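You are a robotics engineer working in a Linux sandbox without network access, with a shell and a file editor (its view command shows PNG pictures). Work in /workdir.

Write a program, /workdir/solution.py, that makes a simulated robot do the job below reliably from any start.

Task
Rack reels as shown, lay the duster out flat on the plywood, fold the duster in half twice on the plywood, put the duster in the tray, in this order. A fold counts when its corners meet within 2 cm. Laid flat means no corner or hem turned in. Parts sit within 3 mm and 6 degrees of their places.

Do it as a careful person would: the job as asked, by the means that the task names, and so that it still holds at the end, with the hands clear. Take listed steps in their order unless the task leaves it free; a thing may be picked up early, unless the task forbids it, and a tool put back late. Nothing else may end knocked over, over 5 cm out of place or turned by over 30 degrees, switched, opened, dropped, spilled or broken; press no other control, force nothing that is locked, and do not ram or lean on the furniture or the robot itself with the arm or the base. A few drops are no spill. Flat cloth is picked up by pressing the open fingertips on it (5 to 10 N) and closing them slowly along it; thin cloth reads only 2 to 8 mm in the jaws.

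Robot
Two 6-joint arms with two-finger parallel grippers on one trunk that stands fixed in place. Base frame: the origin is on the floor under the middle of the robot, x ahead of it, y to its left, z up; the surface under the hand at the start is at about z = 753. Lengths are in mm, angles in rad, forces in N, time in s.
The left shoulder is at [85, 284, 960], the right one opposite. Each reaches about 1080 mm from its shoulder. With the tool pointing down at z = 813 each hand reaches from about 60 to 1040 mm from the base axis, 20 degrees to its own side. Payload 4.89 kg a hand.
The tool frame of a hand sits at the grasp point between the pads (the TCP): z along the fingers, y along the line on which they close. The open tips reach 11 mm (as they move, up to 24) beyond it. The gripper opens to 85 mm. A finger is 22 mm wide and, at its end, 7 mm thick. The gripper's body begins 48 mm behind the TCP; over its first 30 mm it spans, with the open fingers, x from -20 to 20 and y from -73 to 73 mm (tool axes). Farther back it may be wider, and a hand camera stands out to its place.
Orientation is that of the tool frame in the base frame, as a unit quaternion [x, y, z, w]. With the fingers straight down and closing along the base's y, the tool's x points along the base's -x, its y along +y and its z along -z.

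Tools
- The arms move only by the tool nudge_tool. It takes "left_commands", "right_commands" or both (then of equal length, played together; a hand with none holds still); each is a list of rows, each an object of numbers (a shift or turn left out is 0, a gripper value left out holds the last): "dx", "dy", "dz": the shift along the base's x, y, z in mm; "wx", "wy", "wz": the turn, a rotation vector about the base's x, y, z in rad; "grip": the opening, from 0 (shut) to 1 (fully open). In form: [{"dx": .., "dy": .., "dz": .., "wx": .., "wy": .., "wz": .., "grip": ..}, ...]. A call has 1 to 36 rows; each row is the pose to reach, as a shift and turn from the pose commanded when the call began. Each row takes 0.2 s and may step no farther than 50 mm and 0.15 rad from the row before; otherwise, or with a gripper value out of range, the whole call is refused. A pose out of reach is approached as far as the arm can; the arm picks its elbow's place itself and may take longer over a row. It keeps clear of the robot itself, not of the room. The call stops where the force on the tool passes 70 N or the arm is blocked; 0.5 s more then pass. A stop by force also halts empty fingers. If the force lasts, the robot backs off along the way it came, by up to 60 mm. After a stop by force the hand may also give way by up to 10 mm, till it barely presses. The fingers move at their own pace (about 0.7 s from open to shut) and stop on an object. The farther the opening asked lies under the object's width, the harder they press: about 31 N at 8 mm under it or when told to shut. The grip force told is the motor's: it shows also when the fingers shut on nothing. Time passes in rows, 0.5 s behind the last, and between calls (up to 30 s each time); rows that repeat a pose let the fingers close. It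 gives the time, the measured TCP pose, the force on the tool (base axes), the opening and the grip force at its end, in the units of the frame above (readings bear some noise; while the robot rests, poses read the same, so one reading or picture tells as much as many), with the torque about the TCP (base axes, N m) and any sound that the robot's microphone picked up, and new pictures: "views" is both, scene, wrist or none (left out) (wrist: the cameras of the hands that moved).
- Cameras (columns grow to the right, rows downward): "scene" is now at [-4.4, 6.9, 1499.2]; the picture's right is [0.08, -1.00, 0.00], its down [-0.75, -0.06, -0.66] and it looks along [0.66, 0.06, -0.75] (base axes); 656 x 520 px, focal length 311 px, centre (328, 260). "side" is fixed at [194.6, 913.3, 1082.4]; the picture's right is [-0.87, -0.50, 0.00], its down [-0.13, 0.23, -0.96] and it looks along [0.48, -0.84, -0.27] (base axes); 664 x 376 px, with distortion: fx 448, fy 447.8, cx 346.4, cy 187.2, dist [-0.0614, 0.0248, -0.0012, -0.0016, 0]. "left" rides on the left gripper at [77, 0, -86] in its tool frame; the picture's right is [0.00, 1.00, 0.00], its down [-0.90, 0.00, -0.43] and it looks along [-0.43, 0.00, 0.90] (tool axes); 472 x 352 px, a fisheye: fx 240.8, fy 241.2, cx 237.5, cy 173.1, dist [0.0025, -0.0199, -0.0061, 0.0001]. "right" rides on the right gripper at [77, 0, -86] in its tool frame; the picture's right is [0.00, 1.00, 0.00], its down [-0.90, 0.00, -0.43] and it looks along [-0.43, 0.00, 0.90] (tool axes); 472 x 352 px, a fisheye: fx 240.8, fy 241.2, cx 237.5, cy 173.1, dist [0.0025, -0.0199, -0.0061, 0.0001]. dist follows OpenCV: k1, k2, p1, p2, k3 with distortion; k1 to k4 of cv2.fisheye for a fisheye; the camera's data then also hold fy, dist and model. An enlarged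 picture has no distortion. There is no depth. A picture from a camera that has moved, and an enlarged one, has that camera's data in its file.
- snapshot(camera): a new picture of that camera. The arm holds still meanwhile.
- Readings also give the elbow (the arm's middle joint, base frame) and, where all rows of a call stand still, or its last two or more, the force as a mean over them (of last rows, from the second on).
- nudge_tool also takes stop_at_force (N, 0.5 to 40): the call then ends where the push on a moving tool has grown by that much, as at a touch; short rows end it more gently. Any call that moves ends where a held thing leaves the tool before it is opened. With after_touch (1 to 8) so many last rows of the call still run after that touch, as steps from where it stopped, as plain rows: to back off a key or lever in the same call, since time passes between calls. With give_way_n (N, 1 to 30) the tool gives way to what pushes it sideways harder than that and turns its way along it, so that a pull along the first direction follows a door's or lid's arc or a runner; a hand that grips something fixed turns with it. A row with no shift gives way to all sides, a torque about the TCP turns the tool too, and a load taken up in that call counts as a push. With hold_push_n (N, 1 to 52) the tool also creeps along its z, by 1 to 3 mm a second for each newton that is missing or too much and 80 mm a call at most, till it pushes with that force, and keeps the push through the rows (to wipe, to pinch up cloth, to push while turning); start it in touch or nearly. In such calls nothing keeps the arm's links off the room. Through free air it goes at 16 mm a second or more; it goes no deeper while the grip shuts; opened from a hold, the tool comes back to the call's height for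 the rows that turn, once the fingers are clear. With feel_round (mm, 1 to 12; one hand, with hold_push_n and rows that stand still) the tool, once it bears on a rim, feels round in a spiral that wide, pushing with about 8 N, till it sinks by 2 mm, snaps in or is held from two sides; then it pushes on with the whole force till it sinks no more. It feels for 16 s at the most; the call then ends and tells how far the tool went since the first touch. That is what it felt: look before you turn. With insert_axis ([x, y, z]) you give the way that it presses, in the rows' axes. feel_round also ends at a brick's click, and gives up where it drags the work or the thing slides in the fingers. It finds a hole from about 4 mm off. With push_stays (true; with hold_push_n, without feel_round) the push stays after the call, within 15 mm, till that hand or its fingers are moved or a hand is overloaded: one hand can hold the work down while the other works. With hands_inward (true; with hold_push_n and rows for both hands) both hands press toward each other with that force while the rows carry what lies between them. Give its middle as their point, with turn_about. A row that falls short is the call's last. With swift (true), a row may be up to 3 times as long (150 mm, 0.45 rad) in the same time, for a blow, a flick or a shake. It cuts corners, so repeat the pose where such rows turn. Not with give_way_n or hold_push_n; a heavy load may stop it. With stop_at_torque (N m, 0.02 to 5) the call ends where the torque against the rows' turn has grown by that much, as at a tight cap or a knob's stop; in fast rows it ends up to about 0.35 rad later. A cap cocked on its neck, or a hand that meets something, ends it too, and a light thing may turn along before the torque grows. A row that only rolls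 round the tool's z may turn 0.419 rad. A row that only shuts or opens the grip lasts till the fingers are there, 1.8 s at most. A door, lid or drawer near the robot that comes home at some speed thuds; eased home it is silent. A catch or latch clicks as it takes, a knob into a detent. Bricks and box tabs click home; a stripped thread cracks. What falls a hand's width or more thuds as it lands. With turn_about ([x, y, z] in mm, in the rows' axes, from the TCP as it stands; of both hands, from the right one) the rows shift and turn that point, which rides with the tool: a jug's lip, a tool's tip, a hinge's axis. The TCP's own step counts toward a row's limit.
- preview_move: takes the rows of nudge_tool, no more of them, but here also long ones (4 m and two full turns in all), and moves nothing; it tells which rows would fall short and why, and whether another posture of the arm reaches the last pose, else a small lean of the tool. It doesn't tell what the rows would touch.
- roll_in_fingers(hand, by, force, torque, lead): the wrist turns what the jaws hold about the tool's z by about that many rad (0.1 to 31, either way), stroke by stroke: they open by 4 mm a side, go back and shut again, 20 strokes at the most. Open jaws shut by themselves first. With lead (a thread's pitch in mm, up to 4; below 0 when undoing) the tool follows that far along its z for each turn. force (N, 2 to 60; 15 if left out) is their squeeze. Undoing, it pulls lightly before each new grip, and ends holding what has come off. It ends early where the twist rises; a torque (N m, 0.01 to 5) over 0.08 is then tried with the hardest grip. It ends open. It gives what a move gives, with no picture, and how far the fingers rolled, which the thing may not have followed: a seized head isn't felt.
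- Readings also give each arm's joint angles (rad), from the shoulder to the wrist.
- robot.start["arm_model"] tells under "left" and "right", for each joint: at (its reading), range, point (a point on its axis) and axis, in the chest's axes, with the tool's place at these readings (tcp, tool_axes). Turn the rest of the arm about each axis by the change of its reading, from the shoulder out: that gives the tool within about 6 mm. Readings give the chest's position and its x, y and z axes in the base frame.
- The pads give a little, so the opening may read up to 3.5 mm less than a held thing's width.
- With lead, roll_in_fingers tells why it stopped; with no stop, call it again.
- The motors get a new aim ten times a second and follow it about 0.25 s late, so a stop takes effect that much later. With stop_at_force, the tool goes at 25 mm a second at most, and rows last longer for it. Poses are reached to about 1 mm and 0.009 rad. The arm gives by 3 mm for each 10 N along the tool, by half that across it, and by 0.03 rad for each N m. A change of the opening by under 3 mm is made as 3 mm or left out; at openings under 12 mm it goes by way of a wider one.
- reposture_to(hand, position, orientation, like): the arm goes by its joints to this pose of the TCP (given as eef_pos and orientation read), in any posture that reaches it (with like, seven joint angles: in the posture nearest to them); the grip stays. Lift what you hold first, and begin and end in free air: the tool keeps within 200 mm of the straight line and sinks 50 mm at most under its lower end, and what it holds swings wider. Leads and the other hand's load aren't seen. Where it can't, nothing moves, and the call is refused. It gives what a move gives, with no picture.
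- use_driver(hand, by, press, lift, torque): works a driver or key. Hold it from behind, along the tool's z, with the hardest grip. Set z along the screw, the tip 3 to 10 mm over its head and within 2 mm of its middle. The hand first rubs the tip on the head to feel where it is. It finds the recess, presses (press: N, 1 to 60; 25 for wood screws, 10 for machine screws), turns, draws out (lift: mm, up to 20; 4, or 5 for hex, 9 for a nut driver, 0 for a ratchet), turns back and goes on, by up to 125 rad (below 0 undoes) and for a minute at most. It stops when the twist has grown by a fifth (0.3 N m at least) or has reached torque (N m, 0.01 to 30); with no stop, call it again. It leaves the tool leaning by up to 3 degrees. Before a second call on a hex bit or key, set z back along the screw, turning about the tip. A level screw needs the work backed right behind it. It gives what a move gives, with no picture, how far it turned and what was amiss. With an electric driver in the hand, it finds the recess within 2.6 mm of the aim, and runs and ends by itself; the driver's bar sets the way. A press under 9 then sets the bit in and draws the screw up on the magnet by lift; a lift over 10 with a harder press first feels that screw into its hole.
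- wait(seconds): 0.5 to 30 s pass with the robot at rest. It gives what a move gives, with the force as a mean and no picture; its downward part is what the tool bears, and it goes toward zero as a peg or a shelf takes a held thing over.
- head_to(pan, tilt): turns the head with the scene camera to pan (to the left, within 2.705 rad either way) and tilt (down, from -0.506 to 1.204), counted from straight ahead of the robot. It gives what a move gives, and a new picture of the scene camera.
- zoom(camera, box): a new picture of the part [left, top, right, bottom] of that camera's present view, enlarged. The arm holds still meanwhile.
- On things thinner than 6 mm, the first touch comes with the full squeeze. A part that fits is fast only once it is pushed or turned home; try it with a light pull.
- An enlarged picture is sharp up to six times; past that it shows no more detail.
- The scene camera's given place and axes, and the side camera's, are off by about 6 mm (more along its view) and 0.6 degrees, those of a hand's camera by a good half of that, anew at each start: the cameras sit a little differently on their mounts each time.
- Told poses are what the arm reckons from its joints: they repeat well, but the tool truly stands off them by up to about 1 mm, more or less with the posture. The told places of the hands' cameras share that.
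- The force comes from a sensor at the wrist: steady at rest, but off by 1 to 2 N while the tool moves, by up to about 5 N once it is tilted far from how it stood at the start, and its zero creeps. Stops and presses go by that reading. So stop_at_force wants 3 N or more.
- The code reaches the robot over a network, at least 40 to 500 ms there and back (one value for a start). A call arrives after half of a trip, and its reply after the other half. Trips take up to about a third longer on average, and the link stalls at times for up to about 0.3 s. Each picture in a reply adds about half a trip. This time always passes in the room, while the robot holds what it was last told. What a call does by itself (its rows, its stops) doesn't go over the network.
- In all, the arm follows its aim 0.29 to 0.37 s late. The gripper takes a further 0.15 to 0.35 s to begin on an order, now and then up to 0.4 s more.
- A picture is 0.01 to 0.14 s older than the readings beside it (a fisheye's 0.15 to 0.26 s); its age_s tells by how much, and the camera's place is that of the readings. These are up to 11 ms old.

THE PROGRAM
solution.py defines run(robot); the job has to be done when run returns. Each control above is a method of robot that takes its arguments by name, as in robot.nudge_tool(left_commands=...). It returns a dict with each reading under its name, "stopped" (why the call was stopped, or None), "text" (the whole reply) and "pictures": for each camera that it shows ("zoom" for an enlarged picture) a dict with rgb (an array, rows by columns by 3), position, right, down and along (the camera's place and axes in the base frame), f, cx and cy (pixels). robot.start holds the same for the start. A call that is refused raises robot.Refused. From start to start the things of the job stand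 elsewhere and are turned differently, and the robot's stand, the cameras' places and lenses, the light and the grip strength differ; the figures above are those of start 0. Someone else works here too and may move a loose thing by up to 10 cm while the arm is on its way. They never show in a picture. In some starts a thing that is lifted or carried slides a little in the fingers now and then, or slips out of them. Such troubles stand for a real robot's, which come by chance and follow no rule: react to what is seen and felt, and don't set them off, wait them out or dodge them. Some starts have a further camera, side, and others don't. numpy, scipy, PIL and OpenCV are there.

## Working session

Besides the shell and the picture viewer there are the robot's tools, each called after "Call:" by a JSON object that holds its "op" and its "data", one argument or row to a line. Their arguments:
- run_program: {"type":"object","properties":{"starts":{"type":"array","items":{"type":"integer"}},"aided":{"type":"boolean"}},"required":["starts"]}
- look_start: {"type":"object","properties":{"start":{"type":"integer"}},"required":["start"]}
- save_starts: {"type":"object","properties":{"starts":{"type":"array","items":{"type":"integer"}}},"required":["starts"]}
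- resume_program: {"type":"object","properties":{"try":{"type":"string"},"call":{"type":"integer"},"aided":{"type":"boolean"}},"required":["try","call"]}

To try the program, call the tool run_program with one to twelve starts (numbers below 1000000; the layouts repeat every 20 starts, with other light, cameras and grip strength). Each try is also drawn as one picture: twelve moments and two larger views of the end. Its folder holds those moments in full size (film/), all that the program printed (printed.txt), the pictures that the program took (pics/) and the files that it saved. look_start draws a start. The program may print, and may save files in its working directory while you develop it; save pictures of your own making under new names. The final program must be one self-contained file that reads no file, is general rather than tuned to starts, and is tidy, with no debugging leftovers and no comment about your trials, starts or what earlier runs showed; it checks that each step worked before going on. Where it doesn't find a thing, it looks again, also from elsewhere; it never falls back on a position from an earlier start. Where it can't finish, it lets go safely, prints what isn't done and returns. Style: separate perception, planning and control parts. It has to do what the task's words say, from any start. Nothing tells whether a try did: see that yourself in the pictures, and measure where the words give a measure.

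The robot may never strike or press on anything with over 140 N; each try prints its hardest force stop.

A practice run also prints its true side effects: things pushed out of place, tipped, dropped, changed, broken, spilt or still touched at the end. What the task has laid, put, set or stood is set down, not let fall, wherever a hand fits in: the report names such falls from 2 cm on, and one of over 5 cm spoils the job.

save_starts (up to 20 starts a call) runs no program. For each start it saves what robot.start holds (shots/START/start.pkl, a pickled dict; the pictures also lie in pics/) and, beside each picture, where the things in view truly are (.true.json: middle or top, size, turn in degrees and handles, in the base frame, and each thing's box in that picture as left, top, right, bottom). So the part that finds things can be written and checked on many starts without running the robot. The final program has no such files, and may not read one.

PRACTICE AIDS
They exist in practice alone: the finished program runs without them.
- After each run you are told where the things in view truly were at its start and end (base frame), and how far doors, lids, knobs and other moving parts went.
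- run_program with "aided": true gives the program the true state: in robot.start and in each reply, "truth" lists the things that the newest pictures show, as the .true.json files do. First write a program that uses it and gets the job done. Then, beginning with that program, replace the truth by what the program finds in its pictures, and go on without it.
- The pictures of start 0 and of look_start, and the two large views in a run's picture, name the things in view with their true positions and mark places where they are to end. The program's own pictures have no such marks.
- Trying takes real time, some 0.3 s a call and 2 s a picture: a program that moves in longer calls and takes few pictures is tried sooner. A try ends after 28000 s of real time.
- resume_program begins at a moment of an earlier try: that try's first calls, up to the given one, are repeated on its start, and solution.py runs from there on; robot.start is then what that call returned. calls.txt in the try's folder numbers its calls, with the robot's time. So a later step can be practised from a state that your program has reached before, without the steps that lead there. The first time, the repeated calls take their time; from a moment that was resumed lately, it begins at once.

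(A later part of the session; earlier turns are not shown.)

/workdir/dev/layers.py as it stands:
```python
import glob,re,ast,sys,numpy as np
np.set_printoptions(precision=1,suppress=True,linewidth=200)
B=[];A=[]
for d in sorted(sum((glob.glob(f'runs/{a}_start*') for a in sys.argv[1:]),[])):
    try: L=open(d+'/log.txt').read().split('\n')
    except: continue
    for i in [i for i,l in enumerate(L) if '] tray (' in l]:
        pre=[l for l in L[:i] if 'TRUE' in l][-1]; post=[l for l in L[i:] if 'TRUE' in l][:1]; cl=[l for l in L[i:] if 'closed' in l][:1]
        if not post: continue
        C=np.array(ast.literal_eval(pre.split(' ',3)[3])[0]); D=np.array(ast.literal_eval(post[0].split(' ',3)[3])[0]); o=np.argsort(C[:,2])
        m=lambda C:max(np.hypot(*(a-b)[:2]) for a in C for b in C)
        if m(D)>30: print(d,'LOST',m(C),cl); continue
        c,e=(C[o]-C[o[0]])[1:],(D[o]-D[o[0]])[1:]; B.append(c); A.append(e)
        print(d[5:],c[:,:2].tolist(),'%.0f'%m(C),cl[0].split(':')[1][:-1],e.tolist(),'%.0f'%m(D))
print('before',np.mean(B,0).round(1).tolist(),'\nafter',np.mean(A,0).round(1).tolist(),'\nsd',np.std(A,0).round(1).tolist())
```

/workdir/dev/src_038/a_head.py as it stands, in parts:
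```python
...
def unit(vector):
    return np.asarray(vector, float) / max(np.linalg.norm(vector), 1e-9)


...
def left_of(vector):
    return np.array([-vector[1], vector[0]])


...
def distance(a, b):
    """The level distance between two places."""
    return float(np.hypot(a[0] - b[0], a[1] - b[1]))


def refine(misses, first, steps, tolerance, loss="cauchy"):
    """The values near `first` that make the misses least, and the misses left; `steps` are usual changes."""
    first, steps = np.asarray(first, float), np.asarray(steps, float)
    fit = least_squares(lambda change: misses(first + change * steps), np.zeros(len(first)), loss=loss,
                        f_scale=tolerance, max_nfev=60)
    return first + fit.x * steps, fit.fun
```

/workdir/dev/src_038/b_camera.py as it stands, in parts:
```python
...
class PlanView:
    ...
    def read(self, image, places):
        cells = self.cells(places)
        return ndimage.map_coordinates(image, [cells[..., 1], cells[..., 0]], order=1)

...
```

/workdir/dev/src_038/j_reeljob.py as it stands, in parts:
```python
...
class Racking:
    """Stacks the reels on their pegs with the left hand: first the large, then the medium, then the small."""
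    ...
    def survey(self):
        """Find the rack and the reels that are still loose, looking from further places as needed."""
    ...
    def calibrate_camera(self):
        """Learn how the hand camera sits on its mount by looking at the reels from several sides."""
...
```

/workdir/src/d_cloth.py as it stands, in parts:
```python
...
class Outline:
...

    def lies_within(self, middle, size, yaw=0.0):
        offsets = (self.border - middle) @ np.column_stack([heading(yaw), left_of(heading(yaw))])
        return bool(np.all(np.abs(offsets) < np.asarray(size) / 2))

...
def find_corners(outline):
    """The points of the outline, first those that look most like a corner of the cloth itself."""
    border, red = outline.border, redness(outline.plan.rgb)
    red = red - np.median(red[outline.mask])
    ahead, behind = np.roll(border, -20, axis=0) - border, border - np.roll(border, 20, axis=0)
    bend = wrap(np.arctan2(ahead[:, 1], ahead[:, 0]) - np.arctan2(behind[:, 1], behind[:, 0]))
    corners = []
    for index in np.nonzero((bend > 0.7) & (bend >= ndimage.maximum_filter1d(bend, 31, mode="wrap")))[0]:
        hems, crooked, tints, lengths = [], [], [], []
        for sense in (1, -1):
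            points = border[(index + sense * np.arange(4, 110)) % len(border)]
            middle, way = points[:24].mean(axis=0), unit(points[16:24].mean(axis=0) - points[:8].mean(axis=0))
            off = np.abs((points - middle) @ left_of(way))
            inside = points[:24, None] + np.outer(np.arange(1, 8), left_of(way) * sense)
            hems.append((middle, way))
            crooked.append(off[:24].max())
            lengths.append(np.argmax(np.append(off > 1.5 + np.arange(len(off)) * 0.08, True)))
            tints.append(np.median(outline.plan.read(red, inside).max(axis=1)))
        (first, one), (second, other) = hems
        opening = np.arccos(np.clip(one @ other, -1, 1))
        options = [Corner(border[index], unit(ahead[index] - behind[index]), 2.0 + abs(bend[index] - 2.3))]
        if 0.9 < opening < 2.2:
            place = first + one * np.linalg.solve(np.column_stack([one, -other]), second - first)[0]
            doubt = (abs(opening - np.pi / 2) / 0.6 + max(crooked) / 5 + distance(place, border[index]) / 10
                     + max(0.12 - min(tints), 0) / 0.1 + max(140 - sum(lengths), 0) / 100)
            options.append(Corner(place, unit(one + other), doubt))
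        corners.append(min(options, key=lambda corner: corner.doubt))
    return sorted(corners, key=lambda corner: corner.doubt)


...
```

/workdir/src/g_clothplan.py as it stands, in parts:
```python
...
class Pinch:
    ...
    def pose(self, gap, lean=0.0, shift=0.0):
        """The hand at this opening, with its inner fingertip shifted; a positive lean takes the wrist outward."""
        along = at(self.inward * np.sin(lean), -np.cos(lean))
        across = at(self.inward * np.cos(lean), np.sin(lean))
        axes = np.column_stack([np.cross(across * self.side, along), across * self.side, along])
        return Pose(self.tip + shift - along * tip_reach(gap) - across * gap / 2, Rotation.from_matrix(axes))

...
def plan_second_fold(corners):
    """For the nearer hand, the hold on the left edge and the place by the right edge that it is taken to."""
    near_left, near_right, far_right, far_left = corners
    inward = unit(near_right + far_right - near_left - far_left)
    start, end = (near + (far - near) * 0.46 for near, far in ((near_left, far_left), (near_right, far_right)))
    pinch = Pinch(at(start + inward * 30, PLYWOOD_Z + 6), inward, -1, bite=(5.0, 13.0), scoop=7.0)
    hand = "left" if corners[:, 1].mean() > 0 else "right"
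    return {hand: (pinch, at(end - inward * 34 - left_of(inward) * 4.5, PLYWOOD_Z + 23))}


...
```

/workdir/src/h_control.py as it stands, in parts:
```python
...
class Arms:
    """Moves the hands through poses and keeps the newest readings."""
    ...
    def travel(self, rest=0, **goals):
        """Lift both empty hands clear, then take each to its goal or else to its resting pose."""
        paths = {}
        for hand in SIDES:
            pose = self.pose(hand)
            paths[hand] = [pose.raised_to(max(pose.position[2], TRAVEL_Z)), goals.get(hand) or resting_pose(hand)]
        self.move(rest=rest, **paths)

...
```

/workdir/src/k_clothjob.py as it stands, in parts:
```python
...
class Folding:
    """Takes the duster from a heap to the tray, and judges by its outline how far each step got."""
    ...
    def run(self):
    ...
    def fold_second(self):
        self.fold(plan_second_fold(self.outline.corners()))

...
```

```bash
cd /workdir && python3 - <<'E'
p='src/d_cloth.py'; s=open(p).read()
s=s.replace('''    def lies_within(self''','''    def squared_corners(self):
        """The same four, taken where the straight sides meet, so that no one layer's corner decides."""
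        corners, sides = self.corners(), []
        for start, end in zip(corners, np.roll(corners, -1, axis=0)):
            way = unit(end - start)
            along, off = (self.border - start) @ way, (self.border - start) @ left_of(way)
            on_side = (np.abs(along / distance(start, end) - 0.5) < 0.38) & (np.abs(off) < 25)
            slope, offset = np.polyfit(along[on_side], off[on_side], 1)
            sides.append((start + left_of(way) * offset, way + left_of(way) * slope))
        return np.array([crossing(sides[index - 1], sides[index]) for index in range(4)])

    def lies_within(self''')
s=s.replace('''        (first, one), (second, other) = hems
''','''        (_, one), (_, other) = hems
''')
s=s.replace('''            place = first + one * np.linalg.solve(np.column_stack([one, -other]), second - first)[0]
''','''            place = crossing(*hems)
''')
open(p,'w').write(s)
p='src/a_head.py'; s=open(p).read()
s=s.replace('''def refine(''','''def crossing(line, other):
    """Where two level lines meet; each is a point and a direction."""
    return line[0] + line[1] * np.linalg.solve(np.column_stack([line[1], -other[1]]), other[0] - line[0])[0]


def refine(''')
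open(p,'w').write(s)
p='src/g_clothplan.py'; s=open(p).read()
s=s.replace('end - inward * 34 - left_of(inward) * 4.5','end - inward * 32.5 - left_of(inward) * 1.5')
open(p,'w').write(s)
p='src/k_clothjob.py'; s=open(p).read()
s=s.replace('plan_second_fold(self.outline.corners())','plan_second_fold(self.outline.squared_corners())')
open(p,'w').write(s)
E
cat > dev/x_cloth.py <<'E'
def _dev(robot):
    arms = Arms(robot)
    arms.travel(left=arms.pose("left"))
    r = Racking(arms); r.survey(); r.calibrate_camera()
    Folding(arms, r.rack).run()
E
dev/build.sh x_cloth.py
```

```text
1589 solution.py
```

Call:
{"op": "run_program", "data": {
  "starts": [42,47,52,55,56,43,45,46,48,57],
  "aided": true
}}

```text
start 42: the program ran to its end; ended at 140 s after 59 calls; force stops 0; side effects: none; picture: runs/044_start42/film.png
truly, at the start (base frame, mm): reel rack middle [839.0, 442.0, 795.0], turned -86.0 degrees; large red reel middle [729.0, 441.0, 762.0], turned -90.0 degrees; large green reel middle [710.0, 355.0, 762.0], turned -88.0 degrees; large blue reel middle [729.0, 540.0, 762.0], turned -77.0 degrees; medium red reel middle [555.0, 321.0, 764.0], turned 141.0 degrees; medium green reel middle [610.0, 566.0, 762.0], turned -7.0 degrees; medium blue reel middle [619.0, 463.0, 762.0], turned -75.0 degrees; small red reel middle [537.0, 562.0, 762.0], turned -83.0 degrees; small green reel middle [538.0, 485.0, 762.0], turned 32.0 degrees; small blue reel middle [529.0, 390.0, 762.0], turned -67.0 degrees; duster middle [719.0, 56.0, 771.0], its own corners [[683.0, 93.0, 756.0], [662.0, -6.0, 756.0], [779.0, -77.0, 757.0], [744.0, 188.0, 757.0]], 37% lying open; plywood top [705.0, 90.0, 753.0], turned -90.0 degrees; tray top [628.0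, -252.0, 754.0], turned -90.0 degrees; tray middle [628.0, -252.0, 765.0], turned -90.0 degrees
truly, at the end (base frame, mm): reel rack middle [839.0, 442.0, 795.0], turned -86.0 degrees; large red reel middle [729.0, 441.0, 762.0], turned -90.0 degrees; large green reel middle [710.0, 355.0, 762.0], turned -88.0 degrees; large blue reel middle [729.0, 540.0, 762.0], turned -77.0 degrees; medium red reel middle [555.0, 321.0, 764.0], turned 141.0 degrees; medium green reel middle [610.0, 566.0, 762.0], turned -7.0 degrees; medium blue reel middle [619.0, 463.0, 762.0], turned -75.0 degrees; small red reel middle [537.0, 562.0, 762.0], turned -83.0 degrees; small green reel middle [538.0, 485.0, 762.0], turned 32.0 degrees; small blue reel middle [529.0, 390.0, 762.0], turned -67.0 degrees; duster middle [622.0, -248.0, 766.0], its own corners [[548.0, -324.0, 775.0], [543.0, -314.0, 757.0], [547.0, -324.0, 763.0], [552.0, -333.0, 771.0]], 26% lying open; plywood top [705.0, 90.0, 753.0], turned -90.0 degrees; tray top [628.0, -252.0, 754.0], turned -90.0 degrees; tray middle [628.0, -252.0, 765.0], turned -90.0 degrees; plug middle [766.0, -395.0, 768.0], turned 67.0 degrees; wire coil middle [829.0, -398.0, 800.0], turned -83.0 degrees

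start 47: the program ran to its end; ended at 176 s after 60 calls; force stops 0; side effects: none; picture: runs/044_start47/film.png
truly, at the start (base frame, mm): reel rack middle [743.0, 297.0, 795.0], turned 88.0 degrees; large red reel middle [625.0, 305.0, 762.0], turned -119.0 degrees; large green reel middle [584.0, 200.0, 762.0], turned -57.0 degrees; large blue reel middle [636.0, 417.0, 762.0], turned -7.0 degrees; medium red reel middle [472.0, 404.0, 762.0], turned -54.0 degrees; medium green reel middle [543.0, 439.0, 762.0], turned -96.0 degrees; medium blue reel middle [841.0, 285.0, 762.0], turned 47.0 degrees; small red reel middle [550.0, 315.0, 762.0], turned -114.0 degrees; small green reel middle [485.0, 244.0, 762.0], turned 23.0 degrees; small blue reel middle [494.0, 167.0, 763.0], turned -39.0 degrees; duster middle [711.0, -9.0, 771.0], its own corners [[673.0, 35.0, 756.0], [668.0, -77.0, 759.0], [769.0, -127.0, 757.0], [720.0, 129.0, 757.0]], 36% lying open; plywood top [655.0, -60.0, 753.0], turned -90.0 degrees; tray top [563.0, -404.0, 754.0], turned -88.0 degrees; tray middle [563.0, -404.0, 765.0], turned -88.0 degrees
truly, at the end (base frame, mm): reel rack middle [743.0, 297.0, 795.0], turned 88.0 degrees; large red reel middle [625.0, 305.0, 762.0], turned -119.0 degrees; large green reel middle [584.0, 200.0, 762.0], turned -57.0 degrees; large blue reel middle [636.0, 417.0, 762.0], turned -7.0 degrees; medium red reel middle [472.0, 404.0, 762.0], turned -54.0 degrees; medium green reel middle [543.0, 439.0, 762.0], turned -96.0 degrees; medium blue reel middle [841.0, 285.0, 762.0], turned 47.0 degrees; small red reel middle [550.0, 315.0, 762.0], turned -114.0 degrees; small green reel middle [485.0, 244.0, 762.0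], turned 23.0 degrees; small blue reel middle [494.0, 167.0, 763.0], turned -39.0 degrees; duster middle [559.0, -403.0, 765.0], its own corners [[487.0, -475.0, 775.0], [482.0, -475.0, 757.0], [487.0, -485.0, 763.0], [490.0, -487.0, 772.0]], 27% lying open; plywood top [655.0, -60.0, 753.0], turned -90.0 degrees; tray top [563.0, -404.0, 754.0], turned -88.0 degrees; tray middle [563.0, -404.0, 765.0], turned -88.0 degrees; plug middle [716.0, -545.0, 768.0], turned 67.0 degrees; wire coil middle [778.0, -548.0, 800.0], turned -83.0 degrees

start 52: the program ran to its end; ended at 182 s after 66 calls; force stops 0; side effects: none; picture: runs/044_start52/film.png
truly, at the start (base frame, mm): reel rack middle [643.0, 253.0, 795.0], turned -92.0 degrees; large red reel middle [551.0, 244.0, 762.0], turned -79.0 degrees; large green reel middle [559.0, 163.0, 762.0], turned -95.0 degrees; large blue reel middle [494.0, 352.0, 762.0], turned -114.0 degrees; medium red reel middle [492.0, 152.0, 762.0], turned -90.0 degrees; medium green reel middle [742.0, 199.0, 762.0], turned 57.0 degrees; medium blue reel middle [442.0, 248.0, 762.0], turned 4.0 degrees; small red reel middle [363.0, 376.0, 762.0], turned -143.0 degrees; small green reel middle [372.0, 192.0, 762.0], turned -158.0 degrees; small blue reel middle [379.0, 278.0, 762.0], turned 115.0 degrees; duster middle [617.0, -72.0, 771.0], its own corners [[564.0, -53.0, 756.0], [607.0, -153.0, 758.0], [725.0, -149.0, 758.0], [580.0, 63.0, 757.0]], 37% lying open; plywood top [555.0, -110.0, 753.0], turned -90.0 degrees; tray top [478.0, -452.0, 754.0], turned -90.0 degrees; leaflet middle [891.0, 137.0, 883.0], turned -90.0 degrees; tray middle [478.0, -452.0, 765.0], turned -90.0 degrees
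truly, at the end (base frame, mm): reel rack middle [643.0, 253.0, 795.0], turned -92.0 degrees; large red reel middle [551.0, 244.0, 762.0], turned -79.0 degrees; large green reel middle [559.0, 163.0, 762.0], turned -95.0 degrees; large blue reel middle [494.0, 352.0, 762.0], turned -114.0 degrees; medium red reel middle [492.0, 152.0, 762.0], turned -90.0 degrees; medium green reel middle [742.0, 199.0, 762.0], turned 57.0 degrees; medium blue reel middle [442.0, 248.0, 762.0], turned 4.0 degrees; small red reel middle [363.0, 376.0, 762.0], turned -143.0 degrees; small green reel middle [372.0, 192.0, 762.0], turned -158.0 degrees; small blue reel middle [379.0, 278.0, 762.0], turned 115.0 degrees; duster middle [474.0, -448.0, 766.0], its own corners [[398.0, -516.0, 775.0], [394.0, -520.0, 757.0], [396.0, -526.0, 764.0], [401.0, -531.0, 771.0]], 26% lying open; plywood top [555.0, -110.0, 753.0], turned -90.0 degrees; tray top [478.0, -452.0, 754.0], turned -90.0 degrees; tray middle [478.0, -452.0, 765.0], turned -90.0 degrees; plug middle [616.0, -595.0, 768.0], turned 67.0 degrees; wire coil middle [678.0, -598.0, 800.0], turned -83.0 degrees

start 55: the program ran to its end; ended at 159 s after 59 calls; force stops 0; side effects: none; picture: runs/044_start55/film.png
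truly, at the start (base frame, mm): reel rack middle [863.0, 323.0, 795.0], turned 85.0 degrees; large red reel middle [685.0, 343.0, 762.0], turned -86.0 degrees; large green reel middle [757.0, 299.0, 762.0], turned -92.0 degrees; large blue reel middle [763.0, 394.0, 762.0], turned -98.0 degrees; medium red reel middle [589.0, 258.0, 762.0], turned -91.0 degrees; medium green reel middle [615.0, 425.0, 762.0], turned -97.0 degrees; medium blue reel middle [733.0, 484.0, 762.0], turned 30.0 degrees; small red reel middle [526.0, 468.0, 762.0], turned -5.0 degrees; small green reel middle [571.0, 358.0, 762.0], turned -5.0 degrees; small blue reel middle [517.0, 257.0, 762.0], turned -120.0 degrees; duster middle [696.0, 4.0, 773.0], its own corners [[638.0, 37.0, 756.0], [669.0, -71.0, 756.0], [788.0, -90.0, 756.0], [646.0, 118.0, 756.0]], 33% lying open; plywood top [705.0, -10.0, 753.0], turned -90.0 degrees; tray top [611.0, -356.0, 754.0], turned -89.0 degrees; tray middle [611.0, -356.0, 765.0], turned -89.0 degrees
truly, at the end (base frame, mm): reel rack middle [863.0, 323.0, 795.0], turned 85.0 degrees; large red reel middle [685.0, 343.0, 762.0], turned -86.0 degrees; large green reel middle [757.0, 299.0, 762.0], turned -92.0 degrees; large blue reel middle [763.0, 394.0, 762.0], turned -98.0 degrees; medium red reel middle [589.0, 258.0, 762.0], turned -91.0 degrees; medium green reel middle [615.0, 425.0, 762.0], turned -97.0 degrees; medium blue reel middle [733.0, 484.0, 762.0], turned 30.0 degrees; small red reel middle [526.0, 468.0, 762.0], turned -5.0 degrees; small green reel middle [571.0, 358.0, 762.0], turned -5.0 degrees; small blue reel middle [517.0, 257.0, 762.0], turned -120.0 degrees; duster middle [601.0, -359.0, 765.0], its own corners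 [[528.0, -431.0, 777.0], [532.0, -434.0, 757.0], [530.0, -444.0, 763.0], [530.0, -443.0, 772.0]], 27% lying open; plywood top [705.0, -10.0, 753.0], turned -90.0 degrees; tray top [611.0, -356.0, 754.0], turned -89.0 degrees; tray middle [611.0, -356.0, 765.0], turned -89.0 degrees; plug middle [766.0, -495.0, 768.0], turned 67.0 degrees; wire coil middle [828.0, -498.0, 800.0], turned -83.0 degrees

start 56: the program ran to its end; ended at 151 s after 59 calls; force stops 0; side effects: none; picture: runs/044_start56/film.png
truly, at the start (base frame, mm): reel rack middle [694.0, 244.0, 795.0], turned -91.0 degrees; large red reel middle [576.0, 286.0, 762.0], turned -9.0 degrees; large green reel middle [555.0, 159.0, 762.0], turned -86.0 degrees; large blue reel middle [593.0, 368.0, 762.0], turned 79.0 degrees; medium red reel middle [467.0, 299.0, 762.0], turned -166.0 degrees; medium green reel middle [797.0, 330.0, 762.0], turned -14.0 degrees; medium blue reel middle [788.0, 199.0, 762.0], turned -75.0 degrees; small red reel middle [519.0, 386.0, 762.0], turned -13.0 degrees; small green reel middle [427.0, 237.0, 762.0], turned 101.0 degrees; small blue reel middle [445.0, 144.0, 762.0], turned 46.0 degrees; duster middle [624.0, -72.0, 771.0], its own corners [[602.0, -22.0, 756.0], [556.0, -119.0, 756.0], [641.0, -203.0, 757.0], [672.0, 53.0, 757.0]], 35% lying open; plywood top [605.0, -110.0, 753.0], turned -90.0 degrees; tray top [528.0, -452.0, 754.0], turned -90.0 degrees; tray middle [528.0, -452.0, 765.0], turned -90.0 degrees; leaflet middle [949.0, 145.0, 883.0], turned -90.0 degrees
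truly, at the end (base frame, mm): reel rack middle [694.0, 244.0, 795.0], turned -91.0 degrees; large red reel middle [576.0, 286.0, 762.0], turned -9.0 degrees; large green reel middle [555.0, 159.0, 762.0], turned -86.0 degrees; large blue reel middle [593.0, 368.0, 762.0], turned 79.0 degrees; medium red reel middle [467.0, 299.0, 762.0], turned -166.0 degrees; medium green reel middle [797.0, 330.0, 762.0], turned -14.0 degrees; medium blue reel middle [788.0, 199.0, 762.0], turned -75.0 degrees; small red reel middle [519.0, 386.0, 762.0], turned -13.0 degrees; small green reel middle [427.0, 237.0, 762.0], turned 101.0 degrees; small blue reel middle [445.0, 144.0, 762.0], turned 46.0 degrees; duster middle [519.0, -447.0, 766.0], its own corners [[447.0, -521.0, 776.0], [438.0, -516.0, 757.0], [445.0, -527.0, 763.0], [448.0, -531.0, 768.0]], 27% lying open; plywood top [605.0, -110.0, 753.0], turned -90.0 degrees; tray top [528.0, -452.0, 754.0], turned -90.0 degrees; tray middle [528.0, -452.0, 765.0], turned -90.0 degrees; plug middle [666.0, -595.0, 768.0], turned 67.0 degrees; wire coil middle [728.0, -598.0, 800.0], turned -83.0 degrees

start 43: the program ran to its end; ended at 151 s after 61 calls; force stops 0; side effects: none; picture: runs/044_start43/film.png
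truly, at the start (base frame, mm): reel rack middle [793.0, 405.0, 795.0], turned -85.0 degrees; large red reel middle [680.0, 416.0, 762.0], turned -90.0 degrees; large green reel middle [680.0, 336.0, 762.0], turned -110.0 degrees; large blue reel middle [694.0, 507.0, 762.0], turned -13.0 degrees; medium red reel middle [494.0, 350.0, 762.0], turned -160.0 degrees; medium green reel middle [560.0, 564.0, 762.0], turned 139.0 degrees; medium blue reel middle [588.0, 357.0, 762.0], turned 129.0 degrees; small red reel middle [476.0, 526.0, 762.0], turned -122.0 degrees; small green reel middle [506.0, 456.0, 762.0], turned -148.0 degrees; small blue reel middle [569.0, 488.0, 762.0], turned -174.0 degrees; duster middle [689.0, 13.0, 770.0], its own corners [[655.0, 57.0, 756.0], [635.0, -48.0, 756.0], [732.0, -119.0, 757.0], [728.0, 149.0, 757.0]], 37% lying open; plywood top [655.0, 40.0, 753.0], turned -90.0 degrees; tray top [569.0, -343.0, 754.0], turned -88.0 degrees; tray middle [569.0, -343.0, 765.0], turned -88.0 degrees
truly, at the end (base frame, mm): reel rack middle [793.0, 405.0, 795.0], turned -85.0 degrees; large red reel middle [680.0, 416.0, 762.0], turned -90.0 degrees; large green reel middle [680.0, 336.0, 762.0], turned -110.0 degrees; large blue reel middle [694.0, 507.0, 762.0], turned -13.0 degrees; medium red reel middle [494.0, 350.0, 762.0], turned -160.0 degrees; medium green reel middle [560.0, 564.0, 762.0], turned 139.0 degrees; medium blue reel middle [588.0, 357.0, 762.0], turned 129.0 degrees; small red reel middle [476.0, 526.0, 762.0], turned -122.0 degrees; small green reel middle [506.0, 456.0, 762.0], turned -148.0 degrees; small blue reel middle [569.0, 488.0, 762.0], turned -174.0 degrees; duster middle [559.0, -341.0, 765.0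], its own corners [[491.0, -418.0, 779.0], [482.0, -413.0, 758.0], [485.0, -426.0, 766.0], [492.0, -427.0, 773.0]], 27% lying open; plywood top [655.0, 40.0, 753.0], turned -90.0 degrees; tray top [569.0, -343.0, 754.0], turned -88.0 degrees; tray middle [569.0, -343.0, 765.0], turned -88.0 degrees; plug middle [716.0, -445.0, 768.0], turned 67.0 degrees; wire coil middle [778.0, -448.0, 800.0], turned -83.0 degrees

start 45: the program ran to its end; ended at 161 s after 58 calls; force stops 0; side effects: none; picture: runs/044_start45/film.png
truly, at the start (base frame, mm): reel rack middle [753.0, 402.0, 795.0], turned -94.0 degrees; large red reel middle [641.0, 426.0, 762.0], turned -72.0 degrees; large green reel middle [620.0, 327.0, 762.0], turned -79.0 degrees; large blue reel middle [634.0, 522.0, 762.0], turned 55.0 degrees; medium red reel middle [510.0, 314.0, 762.0], turned -3.0 degrees; medium green reel middle [451.0, 465.0, 762.0], turned -84.0 degrees; medium blue reel middle [433.0, 535.0, 762.0], turned 21.0 degrees; small red reel middle [530.0, 420.0, 762.0], turned -31.0 degrees; small green reel middle [530.0, 482.0, 762.0], turned 163.0 degrees; small blue reel middle [440.0, 363.0, 762.0], turned -61.0 degrees; duster middle [650.0, 16.0, 770.0], its own corners [[617.0, 61.0, 756.0], [594.0, -44.0, 756.0], [702.0, -116.0, 757.0], [686.0, 147.0, 758.0]], 38% lying open; plywood top [605.0, 40.0, 753.0], turned -90.0 degrees; tray top [522.0, -309.0, 754.0], turned -87.0 degrees; leaflet middle [933.0, 317.0, 883.0], turned -87.0 degrees
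truly, at the end (base frame, mm): reel rack middle [753.0, 402.0, 795.0], turned -94.0 degrees; large red reel middle [641.0, 426.0, 762.0], turned -72.0 degrees; large green reel middle [620.0, 327.0, 762.0], turned -79.0 degrees; large blue reel middle [634.0, 522.0, 762.0], turned 55.0 degrees; medium red reel middle [510.0, 314.0, 762.0], turned -3.0 degrees; medium green reel middle [451.0, 465.0, 762.0], turned -84.0 degrees; medium blue reel middle [433.0, 535.0, 762.0], turned 21.0 degrees; small red reel middle [530.0, 420.0, 762.0], turned -31.0 degrees; small green reel middle [530.0, 482.0, 762.0], turned 163.0 degrees; small blue reel middle [440.0, 363.0, 762.0], turned -61.0 degrees; duster middle [512.0, -310.0, 765.0], its own corners [[442.0, -383.0, 775.0], [436.0, -383.0, 757.0], [440.0, -395.0, 761.0], [445.0, -396.0, 768.0]], 27% lying open; plywood top [605.0, 40.0, 753.0], turned -90.0 degrees; tray top [522.0, -309.0, 754.0], turned -87.0 degrees; tray middle [522.0, -309.0, 765.0], turned -87.0 degrees; plug middle [666.0, -445.0, 768.0], turned 67.0 degrees; wire coil middle [728.0, -448.0, 800.0], turned -83.0 degrees

start 46: the program ran to its end; ended at 145 s after 59 calls; force stops 0; side effects: none; picture: runs/044_start46/film.png
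truly, at the start (base frame, mm): reel rack middle [810.0, 194.0, 797.0], turned -98.0 degrees; large red reel middle [445.0, 281.0, 762.0], turned -31.0 degrees; large green reel middle [642.0, 168.0, 762.0], turned -92.0 degrees; large blue reel middle [598.0, 355.0, 762.0], turned 10.0 degrees; medium red reel middle [545.0, 127.0, 762.0], turned -144.0 degrees; medium green reel middle [692.0, 265.0, 762.0], turned 172.0 degrees; medium blue reel middle [545.0, 236.0, 762.0], turned -143.0 degrees; small red reel middle [490.0, 390.0, 762.0], turned 52.0 degrees; small green reel middle [724.0, 378.0, 762.0], turned -28.0 degrees; small blue reel middle [460.0, 171.0, 762.0], turned -57.0 degrees; duster middle [751.0, -142.0, 771.0], its own corners [[703.0, -99.0, 756.0], [703.0, -211.0, 756.0], [808.0, -257.0, 758.0], [763.0, -2.0, 762.0]], 36% lying open; plywood top [655.0, -110.0, 753.0], turned -90.0 degrees; tray top [578.0, -452.0, 754.0], turned -90.0 degrees; tray middle [578.0, -452.0, 765.0], turned -90.0 degrees; leaflet middle [986.0, 159.0, 883.0], turned -89.0 degrees
truly, at the end (base frame, mm): reel rack middle [810.0, 194.0, 797.0], turned -98.0 degrees; large red reel middle [445.0, 281.0, 762.0], turned -31.0 degrees; large green reel middle [642.0, 168.0, 762.0], turned -92.0 degrees; large blue reel middle [598.0, 355.0, 762.0], turned 10.0 degrees; medium red reel middle [545.0, 127.0, 762.0], turned -144.0 degrees; medium green reel middle [692.0, 265.0, 762.0], turned 172.0 degrees; medium blue reel middle [545.0, 236.0, 762.0], turned -143.0 degrees; small red reel middle [490.0, 390.0, 762.0], turned 52.0 degrees; small green reel middle [724.0, 378.0, 762.0], turned -28.0 degrees; small blue reel middle [460.0, 171.0, 762.0],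 turned -57.0 degrees; duster middle [572.0, -451.0, 765.0], its own corners [[501.0, -522.0, 776.0], [491.0, -520.0, 758.0], [497.0, -534.0, 762.0], [500.0, -534.0, 773.0]], 27% lying open; plywood top [655.0, -110.0, 753.0], turned -90.0 degrees; tray top [578.0, -452.0, 754.0], turned -90.0 degrees; tray middle [578.0, -452.0, 765.0], turned -90.0 degrees; plug middle [716.0, -595.0, 768.0], turned 67.0 degrees; wire coil middle [778.0, -598.0, 800.0], turned -83.0 degrees

start 48: the program ran to its end; ended at 154 s after 59 calls; force stops 0; side effects: none; picture: runs/044_start48/film.png
truly, at the start (base frame, mm): reel rack middle [699.0, 345.0, 795.0], turned 69.0 degrees; large red reel middle [485.0, 346.0, 762.0], turned 70.0 degrees; large green reel middle [544.0, 249.0, 762.0], turned -93.0 degrees; large blue reel middle [568.0, 444.0, 762.0], turned -81.0 degrees; medium red reel middle [472.0, 254.0, 762.0], turned -87.0 degrees; medium green reel middle [472.0, 451.0, 762.0], turned -14.0 degrees; medium blue reel middle [360.0, 450.0, 762.0], turned -10.0 degrees; small red reel middle [375.0, 268.0, 762.0], turned -126.0 degrees; small green reel middle [412.0, 345.0, 762.0], turned -106.0 degrees; small blue reel middle [353.0, 378.0, 762.0], turned -166.0 degrees; duster middle [558.0, -7.0, 771.0], its own corners [[507.0, 24.0, 756.0], [526.0, -88.0, 761.0], [656.0, -113.0, 757.0], [571.0, 138.0, 757.0]], 38% lying open; plywood top [555.0, -10.0, 753.0], turned -90.0 degrees; tray top [471.0, -384.0, 754.0], turned -89.0 degrees; tray middle [471.0, -384.0, 765.0], turned -89.0 degrees; shard middle [708.0, -376.0, 757.0], turned 147.0 degrees; shard middle [683.0, -416.0, 754.0], turned 168.0 degrees
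truly, at the end (base frame, mm): reel rack middle [699.0, 345.0, 795.0], turned 69.0 degrees; large red reel middle [485.0, 346.0, 762.0], turned 70.0 degrees; large green reel middle [544.0, 249.0, 762.0], turned -93.0 degrees; large blue reel middle [568.0, 444.0, 762.0], turned -81.0 degrees; medium red reel middle [472.0, 254.0, 762.0], turned -87.0 degrees; medium green reel middle [472.0, 451.0, 762.0], turned -14.0 degrees; medium blue reel middle [360.0, 450.0, 762.0], turned -10.0 degrees; small red reel middle [375.0, 268.0, 762.0], turned -126.0 degrees; small green reel middle [412.0, 345.0, 762.0], turned -106.0 degrees; small blue reel middle [353.0, 378.0, 762.0], turned -166.0 degrees; duster middle [471.0, -389.0, 765.0], its own corners [[398.0, -462.0, 777.0], [396.0, -462.0, 757.0], [399.0, -473.0, 763.0], [401.0, -475.0, 769.0]], 27% lying open; plywood top [555.0, -10.0, 753.0], turned -90.0 degrees; tray top [471.0, -384.0, 754.0], turned -89.0 degrees; tray middle [471.0, -384.0, 765.0], turned -89.0 degrees; plug middle [616.0, -495.0, 768.0], turned 67.0 degrees; wire coil middle [678.0, -498.0, 800.0], turned -83.0 degrees

start 57: the program ran to its end; ended at 154 s after 59 calls; force stops 0; side effects: none; picture: runs/044_start57/film.png
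truly, at the start (base frame, mm): reel rack middle [837.0, 322.0, 795.0], turned 109.0 degrees; large red reel middle [720.0, 301.0, 762.0], turned -97.0 degrees; large green reel middle [508.0, 197.0, 762.0], turned -84.0 degrees; large blue reel middle [708.0, 380.0, 762.0], turned -90.0 degrees; medium red reel middle [610.0, 301.0, 762.0], turned -64.0 degrees; medium green reel middle [564.0, 420.0, 762.0], turned 102.0 degrees; medium blue reel middle [646.0, 226.0, 762.0], turned 2.0 degrees; small red reel middle [533.0, 307.0, 762.0], turned 29.0 degrees; small green reel middle [635.0, 410.0, 762.0], turned 102.0 degrees; small blue reel middle [584.0, 168.0, 762.0], turned -114.0 degrees; duster middle [682.0, -31.0, 770.0], its own corners [[636.0, 3.0, 756.0], [642.0, -105.0, 756.0], [764.0, -141.0, 758.0], [687.0, 111.0, 757.0]], 37% lying open; plywood top [705.0, -60.0, 753.0], turned -90.0 degrees; tray top [616.0, -411.0, 754.0], turned -92.0 degrees; tray middle [616.0, -411.0, 765.0], turned -92.0 degrees
truly, at the end (base frame, mm): reel rack middle [837.0, 322.0, 795.0], turned 109.0 degrees; large red reel middle [720.0, 301.0, 762.0], turned -97.0 degrees; large green reel middle [508.0, 197.0, 762.0], turned -84.0 degrees; large blue reel middle [708.0, 380.0, 762.0], turned -90.0 degrees; medium red reel middle [610.0, 301.0, 762.0], turned -64.0 degrees; medium green reel middle [564.0, 420.0, 762.0], turned 102.0 degrees; medium blue reel middle [646.0, 226.0, 762.0], turned 2.0 degrees; small red reel middle [533.0, 307.0, 762.0], turned 29.0 degrees; small green reel middle [635.0, 410.0, 762.0], turned 102.0 degrees; small blue reel middle [584.0, 168.0, 762.0], turned -114.0 degrees; duster middle [609.0, -408.0, 766.0], its own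 corners [[533.0, -475.0, 779.0], [528.0, -478.0, 758.0], [531.0, -484.0, 764.0], [535.0, -488.0, 774.0]], 26% lying open; plywood top [705.0, -60.0, 753.0], turned -90.0 degrees; tray top [616.0, -411.0, 754.0], turned -92.0 degrees; tray middle [616.0, -411.0, 765.0], turned -92.0 degrees; plug middle [766.0, -545.0, 768.0], turned 67.0 degrees; wire coil middle [828.0, -548.0, 800.0], turned -83.0 degrees
```

```bash
cd /workdir && python3 dev/layers.py 044 | cut -c1-150; grep -E "TROUBLE|Error" runs/044*/log.txt; grep -c corners runs/044*/log.txt | tr '\n' ' '
```

```text
044_start42 [[5, -4], [1, -15], [0, -6]] 15  8.1 [[4, -10, 6], [9, -19, 14], [5, -10, 18]] 21
044_start43 [[5, -7], [3, -8], [6, 0]] 9  8.3 [[3, -13, 8], [10, -14, 15], [9, -5, 21]] 17
044_start45 [[3, -5], [1, -10], [2, 3]] 13  8.4 [[4, -12, 4], [9, -13, 11], [6, 0, 18]] 16
044_start46 [[4, -8], [0, -8], [3, 1]] 9  7.9 [[6, -14, 4], [9, -14, 15], [10, -2, 18]] 17
044_start47 [[4, -5], [-1, -8], [1, 3]] 11  8.0 [[5, -10, 6], [8, -12, 15], [5, 0, 18]] 14
044_start48 [[3, -4], [-1, -7], [0, 4]] 11  7.9 [[3, -11, 6], [5, -13, 12], [2, 0, 20]] 14
044_start52 [[1, -1], [0, -7], [0, 8]] 15  8.2 [[2, -6, 7], [7, -11, 14], [4, 4, 18]] 15
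044_start55 [[3, -3], [1, -4], [1, 8]] 12  8.4 [[-2, -10, 6], [-2, -9, 15], [-4, 3, 20]] 13
044_start56 [[4, -5], [0, -11], [1, -2]] 11  8.4 [[7, -11, 6], [10, -15, 11], [9, -5, 19]] 18
044_start57 [[1, -2], [-1, -7], [-1, 6]] 13  8.0 [[3, -6, 6], [7, -10, 16], [5, 3, 21]] 13
before [[3.3, -4.4, 5.0], [0.3, -8.5, 12.7], [1.3, 2.5, 17.7]] 
after [[3.5, -10.3, 5.9], [7.2, -13.0, 13.8], [5.1, -1.2, 19.1]] 
sd [[2.3, 2.5, 1.1], [3.4, 2.7, 1.7], [3.9, 4.2, 1.2]]
runs/044_start42/log.txt:1 runs/044_start43/log.txt:1 runs/044_start45/log.txt:1 runs/044_start46/log.txt:1 runs/044_start47/log.txt:1 runs/044_start48/log.txt:1 runs/044_start52/log.txt:1 runs/044_start55/log.txt:1 runs/044_start56/log.txt:1 runs/044_start57/log.txt:1 
```

```bash
cd /workdir && ls && ls src dev && cat dev/build.sh && wc -l src/*.py && cat src/g_clothplan.py
```

```text
dev
pics
runs
shots
solution.py
src
start0
dev:
build.sh
carry_tpl.py
common.py
e1.py
e2.py
e3.py
e4.py
e5.py
e6.py
e7.py
e8.py
e9.py
fold2.py
folds.pkl
go.sh
heapsum.sh
hooks.py
layers.py
lib0.py
m0.png
m12.png
m18.png
m6.png
mont.py
o.png
o2.png
src_036
src_038
sum.py
t1.py
t10.py
t2.py
t3.py
t4.py
t5.py
t6.py
t7.py
t8.py
t9.py
t_reels.py
v.sh
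x_c.py
x_carry.py
x_cloth.py
x_drop.py
x_fall.py
x_heap.py
x_obs.py
x_pack.py
x_reels.py
x_t.py
x_v.py

src:
a_head.py
b_camera.py
c_reels.py
d_cloth.py
f_plan.py
g_clothplan.py
h_control.py
j_reeljob.py
k_clothjob.py
z_run.py
#!/bin/bash
# build.sh [final | extra.py]
cd /workdir
if [ "$1" = final ]; then cat src/*.py | grep -v '#DEV$' > solution.py
else cat src/*.py dev/hooks.py dev/x_obs.py ${1:+dev/$1} > solution.py; fi
python3 -c "import ast;ast.parse(open('/workdir/solution.py').read())" && wc -l solution.py
   81 src/a_head.py
  128 src/b_camera.py
  242 src/c_reels.py
  141 src/d_cloth.py
  123 src/f_plan.py
  187 src/g_clothplan.py
  125 src/h_control.py
  261 src/j_reeljob.py
  201 src/k_clothjob.py
   28 src/z_run.py
 1517 total
# ======================================================================================
# Planning: the duster
# ======================================================================================

@dataclass
class Pinch:
    """A hold on an edge of the cloth. One fingertip presses on it, and the other sweeps the edge in."""
    tip: np.ndarray  # where the inner fingertip comes down and stays
    inward: np.ndarray
    side: int  # the sign of the tool's y along `inward`
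    span: float = 38.0  # the opening at first
    bite: tuple = (1.5, 9.0)  # the openings that tell of a good hold
    scoop: float = 0.0  # how far the outer fingertip keeps below the inner one, to get under several layers

    def pose(self, gap, lean=0.0, shift=0.0):
        """The hand at this opening, with its inner fingertip shifted; a positive lean takes the wrist outward."""
        along = at(self.inward * np.sin(lean), -np.cos(lean))
        across = at(self.inward * np.cos(lean), np.sin(lean))
        axes = np.column_stack([np.cross(across * self.side, along), across * self.side, along])
        return Pose(self.tip + shift - along * tip_reach(gap) - across * gap / 2, Rotation.from_matrix(axes))

    def lean(self, gap):
        return np.arcsin(min(self.scoop / gap, 0.52))

    def closed_to(self, gap):
        return self.pose(gap, self.lean(gap)).with_gap(gap)

    def closing(self):
        """The rows of a slow closing that ends with the full squeeze."""
        last = 0.8 * self.bite[1]
        gaps = np.linspace(self.span, last, int((self.span - last) / 3.5) + 1)[1:]
        track = [self.closed_to(gap).with_gap(gap if gap > 12 else 0.0) for gap in gaps]
        return track + [track[-1].with_gap(0.0)] * 2

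    def opening(self, gap, lean=0.0):
        """The rows that open the jaws away from the inner fingertip and draw them off the cloth."""
        track = [self.pose(wider, lean).with_gap(wider) for wider in gap + np.arange(5, 26, 5)]
        return track + [track[-1].shifted(at(-self.inward * out, up)) for out, up in ((5, 10), (10, 25), (15, 55))]

    def path(self, gap, waypoints):
        """Poses for waypoints of the inner fingertip, each given as a shift inward, a shift upward and a lean."""
        return [self.pose(gap, lean, at(self.inward * inward, up)) for inward, up, lean in waypoints]

    def arch(self, gap, goal, lean=-0.6, height=100.0):
        """The path that takes the held edge over the cloth until the inner fingertip is at `goal`."""
        return [self.pose(gap, self.lean(gap) * (1 - share) + lean * share,
                          (goal - self.tip) * (1 - np.cos(np.pi * share)) / 2 + UP * height * np.sin(np.pi * share))
                for share in np.linspace(0, 1, 9)[1:]]


@dataclass
class Spread:
    """Two holds to hang the cloth up by."""
    pinches: dict
    sense: float  # which way along x the cloth is trailed out
    sure: bool  # whether these are two neighbouring corners
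    cost: float


def corner_pinch(corner, hand, sense):
    """The hold on a corner that closes along the hem that leads to the other hand."""
    along, across = (heading(bearing(corner.inward) + way * sense * SIDES[hand] * np.pi / 4) for way in (1, -1))
    return Pinch(at(corner.place + along * 30 + across * 19, PLYWOOD_Z + 3), along, -SIDES[hand])


def end_pinch(end, hand):
    """The hold on any point of the outline."""
    return Pinch(at(end.place + end.inward * 40, PLYWOOD_Z + 6), end.inward, -SIDES[hand], 46.0, (1.5, 18.0))


def hand_yaw(pinch):
    return bearing(-left_of(pinch.inward * pinch.side))


def can_reach(hand, pinch):
    return abs(hand_yaw(pinch)) < 2 and distance(within_reach(hand, pinch.tip + UP * 140), pinch.tip) < 1


def has_room(pinch, board, rack):
    """Whether both fingertips come down on the plywood, and the hand keeps clear of the rack."""
    tips = np.array([pinch.tip[:2], pinch.tip[:2] - pinch.inward * pinch.span])
    room = clearance(at(tips.mean(axis=0), PLYWOOD_Z), hand_yaw(pinch), pinch.span, rack_posts(rack))
    return room > 0 and np.all(np.abs(tips - board) < max(PLYWOOD_SIZE) / 2)


def plan_spreads(outline, board, rack):
    """The ways to hang the cloth up by two points of its outline, best first."""
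    spreads = []
    for pair in itertools.combinations(find_corners(outline), 2):
        right, left = sorted(pair, key=lambda corner: corner.place[1])
        chord, length = unit(left.place - right.place), distance(left.place, right.place)
        sense = np.sign((outline.middle - left.place) @ left_of(chord))
        pinches = {hand: corner_pinch(end, hand, sense) if end.doubt < 1.5 else end_pinch(end, hand)
                   for hand, end in (("left", left), ("right", right))}
        if (distance(pinches["left"].tip, pinches["right"].tip) > 180 and chord[1] > 0.3
                and all(can_reach(hand, pinch) and has_room(pinch, board, rack) for hand, pinch in pinches.items())):
            sure = max(left.doubt, right.doubt) < 1.5 and length < DUSTER_SIDE + 20
            turn = max(abs(hand_yaw(pinch)) for pinch in pinches.values())
            cost = left.doubt + right.doubt + 0.2 * turn - 0.4 * sense + abs(length - 290) / 80
            spreads.append(Spread(pinches, sense, sure, cost))
    return sorted(spreads, key=lambda spread: (not spread.sure, spread.cost))


def folding_place(board, rack):
    """The place on the plywood where both arms have most room to fold."""
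    beside_rack = min(rack.peg(colour)[1] for colour in range(3)) - 240
    return board + np.clip([650.0, min(beside_rack, -10.0)] - board, [-35, -25], [35, 25])


def spread_holds(middle, sense, apart):
    """The two holds, `apart` from each other, as they are when the cloth lies flat round `middle`."""
    return {hand: Pinch(at(middle + [sense * 135, side * apart / 2], PLYWOOD_Z + 6), np.array([0.0, -side]), -side)
            for hand, side in SIDES.items()}


def spread_path(hand, hold, gap, sense, limits):
    """The hand's poses while the cloth is hung up (the first two) and trailed out to the flat hold.

    The hand keeps between the `limits` along x, and leans ahead where it has to reach far.
    """
    path = []
    for back, up in ((170, 322), (375, 296), (345, 268), (270, 248), (180, 175), (90, 85), (30, 24), (0, 0)):
        pose = hold.pose(gap, shift=np.array([np.clip(hold.tip[0] - sense * back, *limits) - hold.tip[0], 0, up]))
        lean = distance(pose.position, within_reach(hand, pose.position)) / 200
        path.append(Pose(pose.position, Rotation.from_rotvec([0, -lean, 0]) * pose.rotation))
    return path


def plan_loosening(outline, board, rack, count):
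    """A hold for one hand on a cloth that two hands cannot take; each count gives another."""
    pinches = [pinch for pinch in (end_pinch(end, "left") for end in find_corners(outline))
               if has_room(pinch, board, rack)]
    pinches = pinches or [end_pinch(Corner(outline.middle - [0, 17], np.array([0.0, 1.0]), np.inf), "left")]
    pinch = pinches[count % len(pinches)]
    pinch = min((replace(pinch, side=side) for side in (1, -1)), key=lambda option: abs(hand_yaw(option)))
    return "left" if pinch.tip[1] > 0 else "right", pinch


def trailing_path(hand, rotation, board):
    """The path on which one hand hangs the cloth up and trails it out across the plywood."""
    return [Pose(within_reach(hand, at(board + np.array([130, 100 * SIDES[hand]]) * share, PLYWOOD_Z + up)), rotation)
            for share, up in ((-1, 470), (-0.95, 400), (0, 190), (0.9, 60), (1, 40))]


def plan_first_fold(corners):
    """For each hand, the hold by a far corner and the place by the near corner that it is taken to.

    The upper layer is laid a little to the right, since it takes the shorter way round the second fold.
    """
    near_left, near_right, far_right, far_left = corners
    inward = unit(near_left + near_right - far_left - far_right)
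    plan = {}
    for hand, far, near in (("left", far_left, near_left), ("right", far_right, near_right)):
        to_middle = left_of(inward) * SIDES[hand]
        pinch = Pinch(at(far + to_middle * 20 + inward * 30, PLYWOOD_Z + 3), inward, SIDES[hand])
        plan[hand] = pinch, at(near + to_middle * 24 - inward * 27 + left_of(inward) * 5.5, PLYWOOD_Z + 13)
    return plan


def plan_second_fold(corners):
    """For the nearer hand, the hold on the left edge and the place by the right edge that it is taken to."""
    near_left, near_right, far_right, far_left = corners
    inward = unit(near_right + far_right - near_left - far_left)
    start, end = (near + (far - near) * 0.46 for near, far in ((near_left, far_left), (near_right, far_right)))
    pinch = Pinch(at(start + inward * 30, PLYWOOD_Z + 6), inward, -1, bite=(5.0, 13.0), scoop=7.0)
    hand = "left" if corners[:, 1].mean() > 0 else "right"
    return {hand: (pinch, at(end - inward * 32.5 - left_of(inward) * 1.5, PLYWOOD_Z + 23))}


def packet_pinch(corners, misses):
    """The hold that clamps all four corners of the folded duster; after each miss it takes a deeper bite."""
    _, loose_end, _, folded_end = corners
    inward, depth = unit(folded_end - loose_end), 39 + 4 * min(misses, 3)
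    four_layers = (7.1 if misses < 2 else 5.0, 20.0)
    return Pinch(at(loose_end + inward * depth, PLYWOOD_Z + 14), inward, 1, depth + 14.0, four_layers, 14.0)


def hold_in_tray(pinch, tray, yaw):
    """The same hold as it is when the folded duster lies in the tray, with room for the outer finger."""
    inward = heading(yaw + np.pi / 4)
    return replace(pinch, tip=at(tray - inward * 66, TRAY_FLOOR_Z + 30), inward=inward)


PACKET_LIFT = ((10, 50, 0.5), (50, 130, 0.0), (100, 230, 0.0))
PACKET_LANDING = ((160, 214, 0.0), (160, 154, 0.0), (115, 110, 0.0), (52, 54, 0.0), (8, 14, 0.0), (0, 0, 0.0))
```

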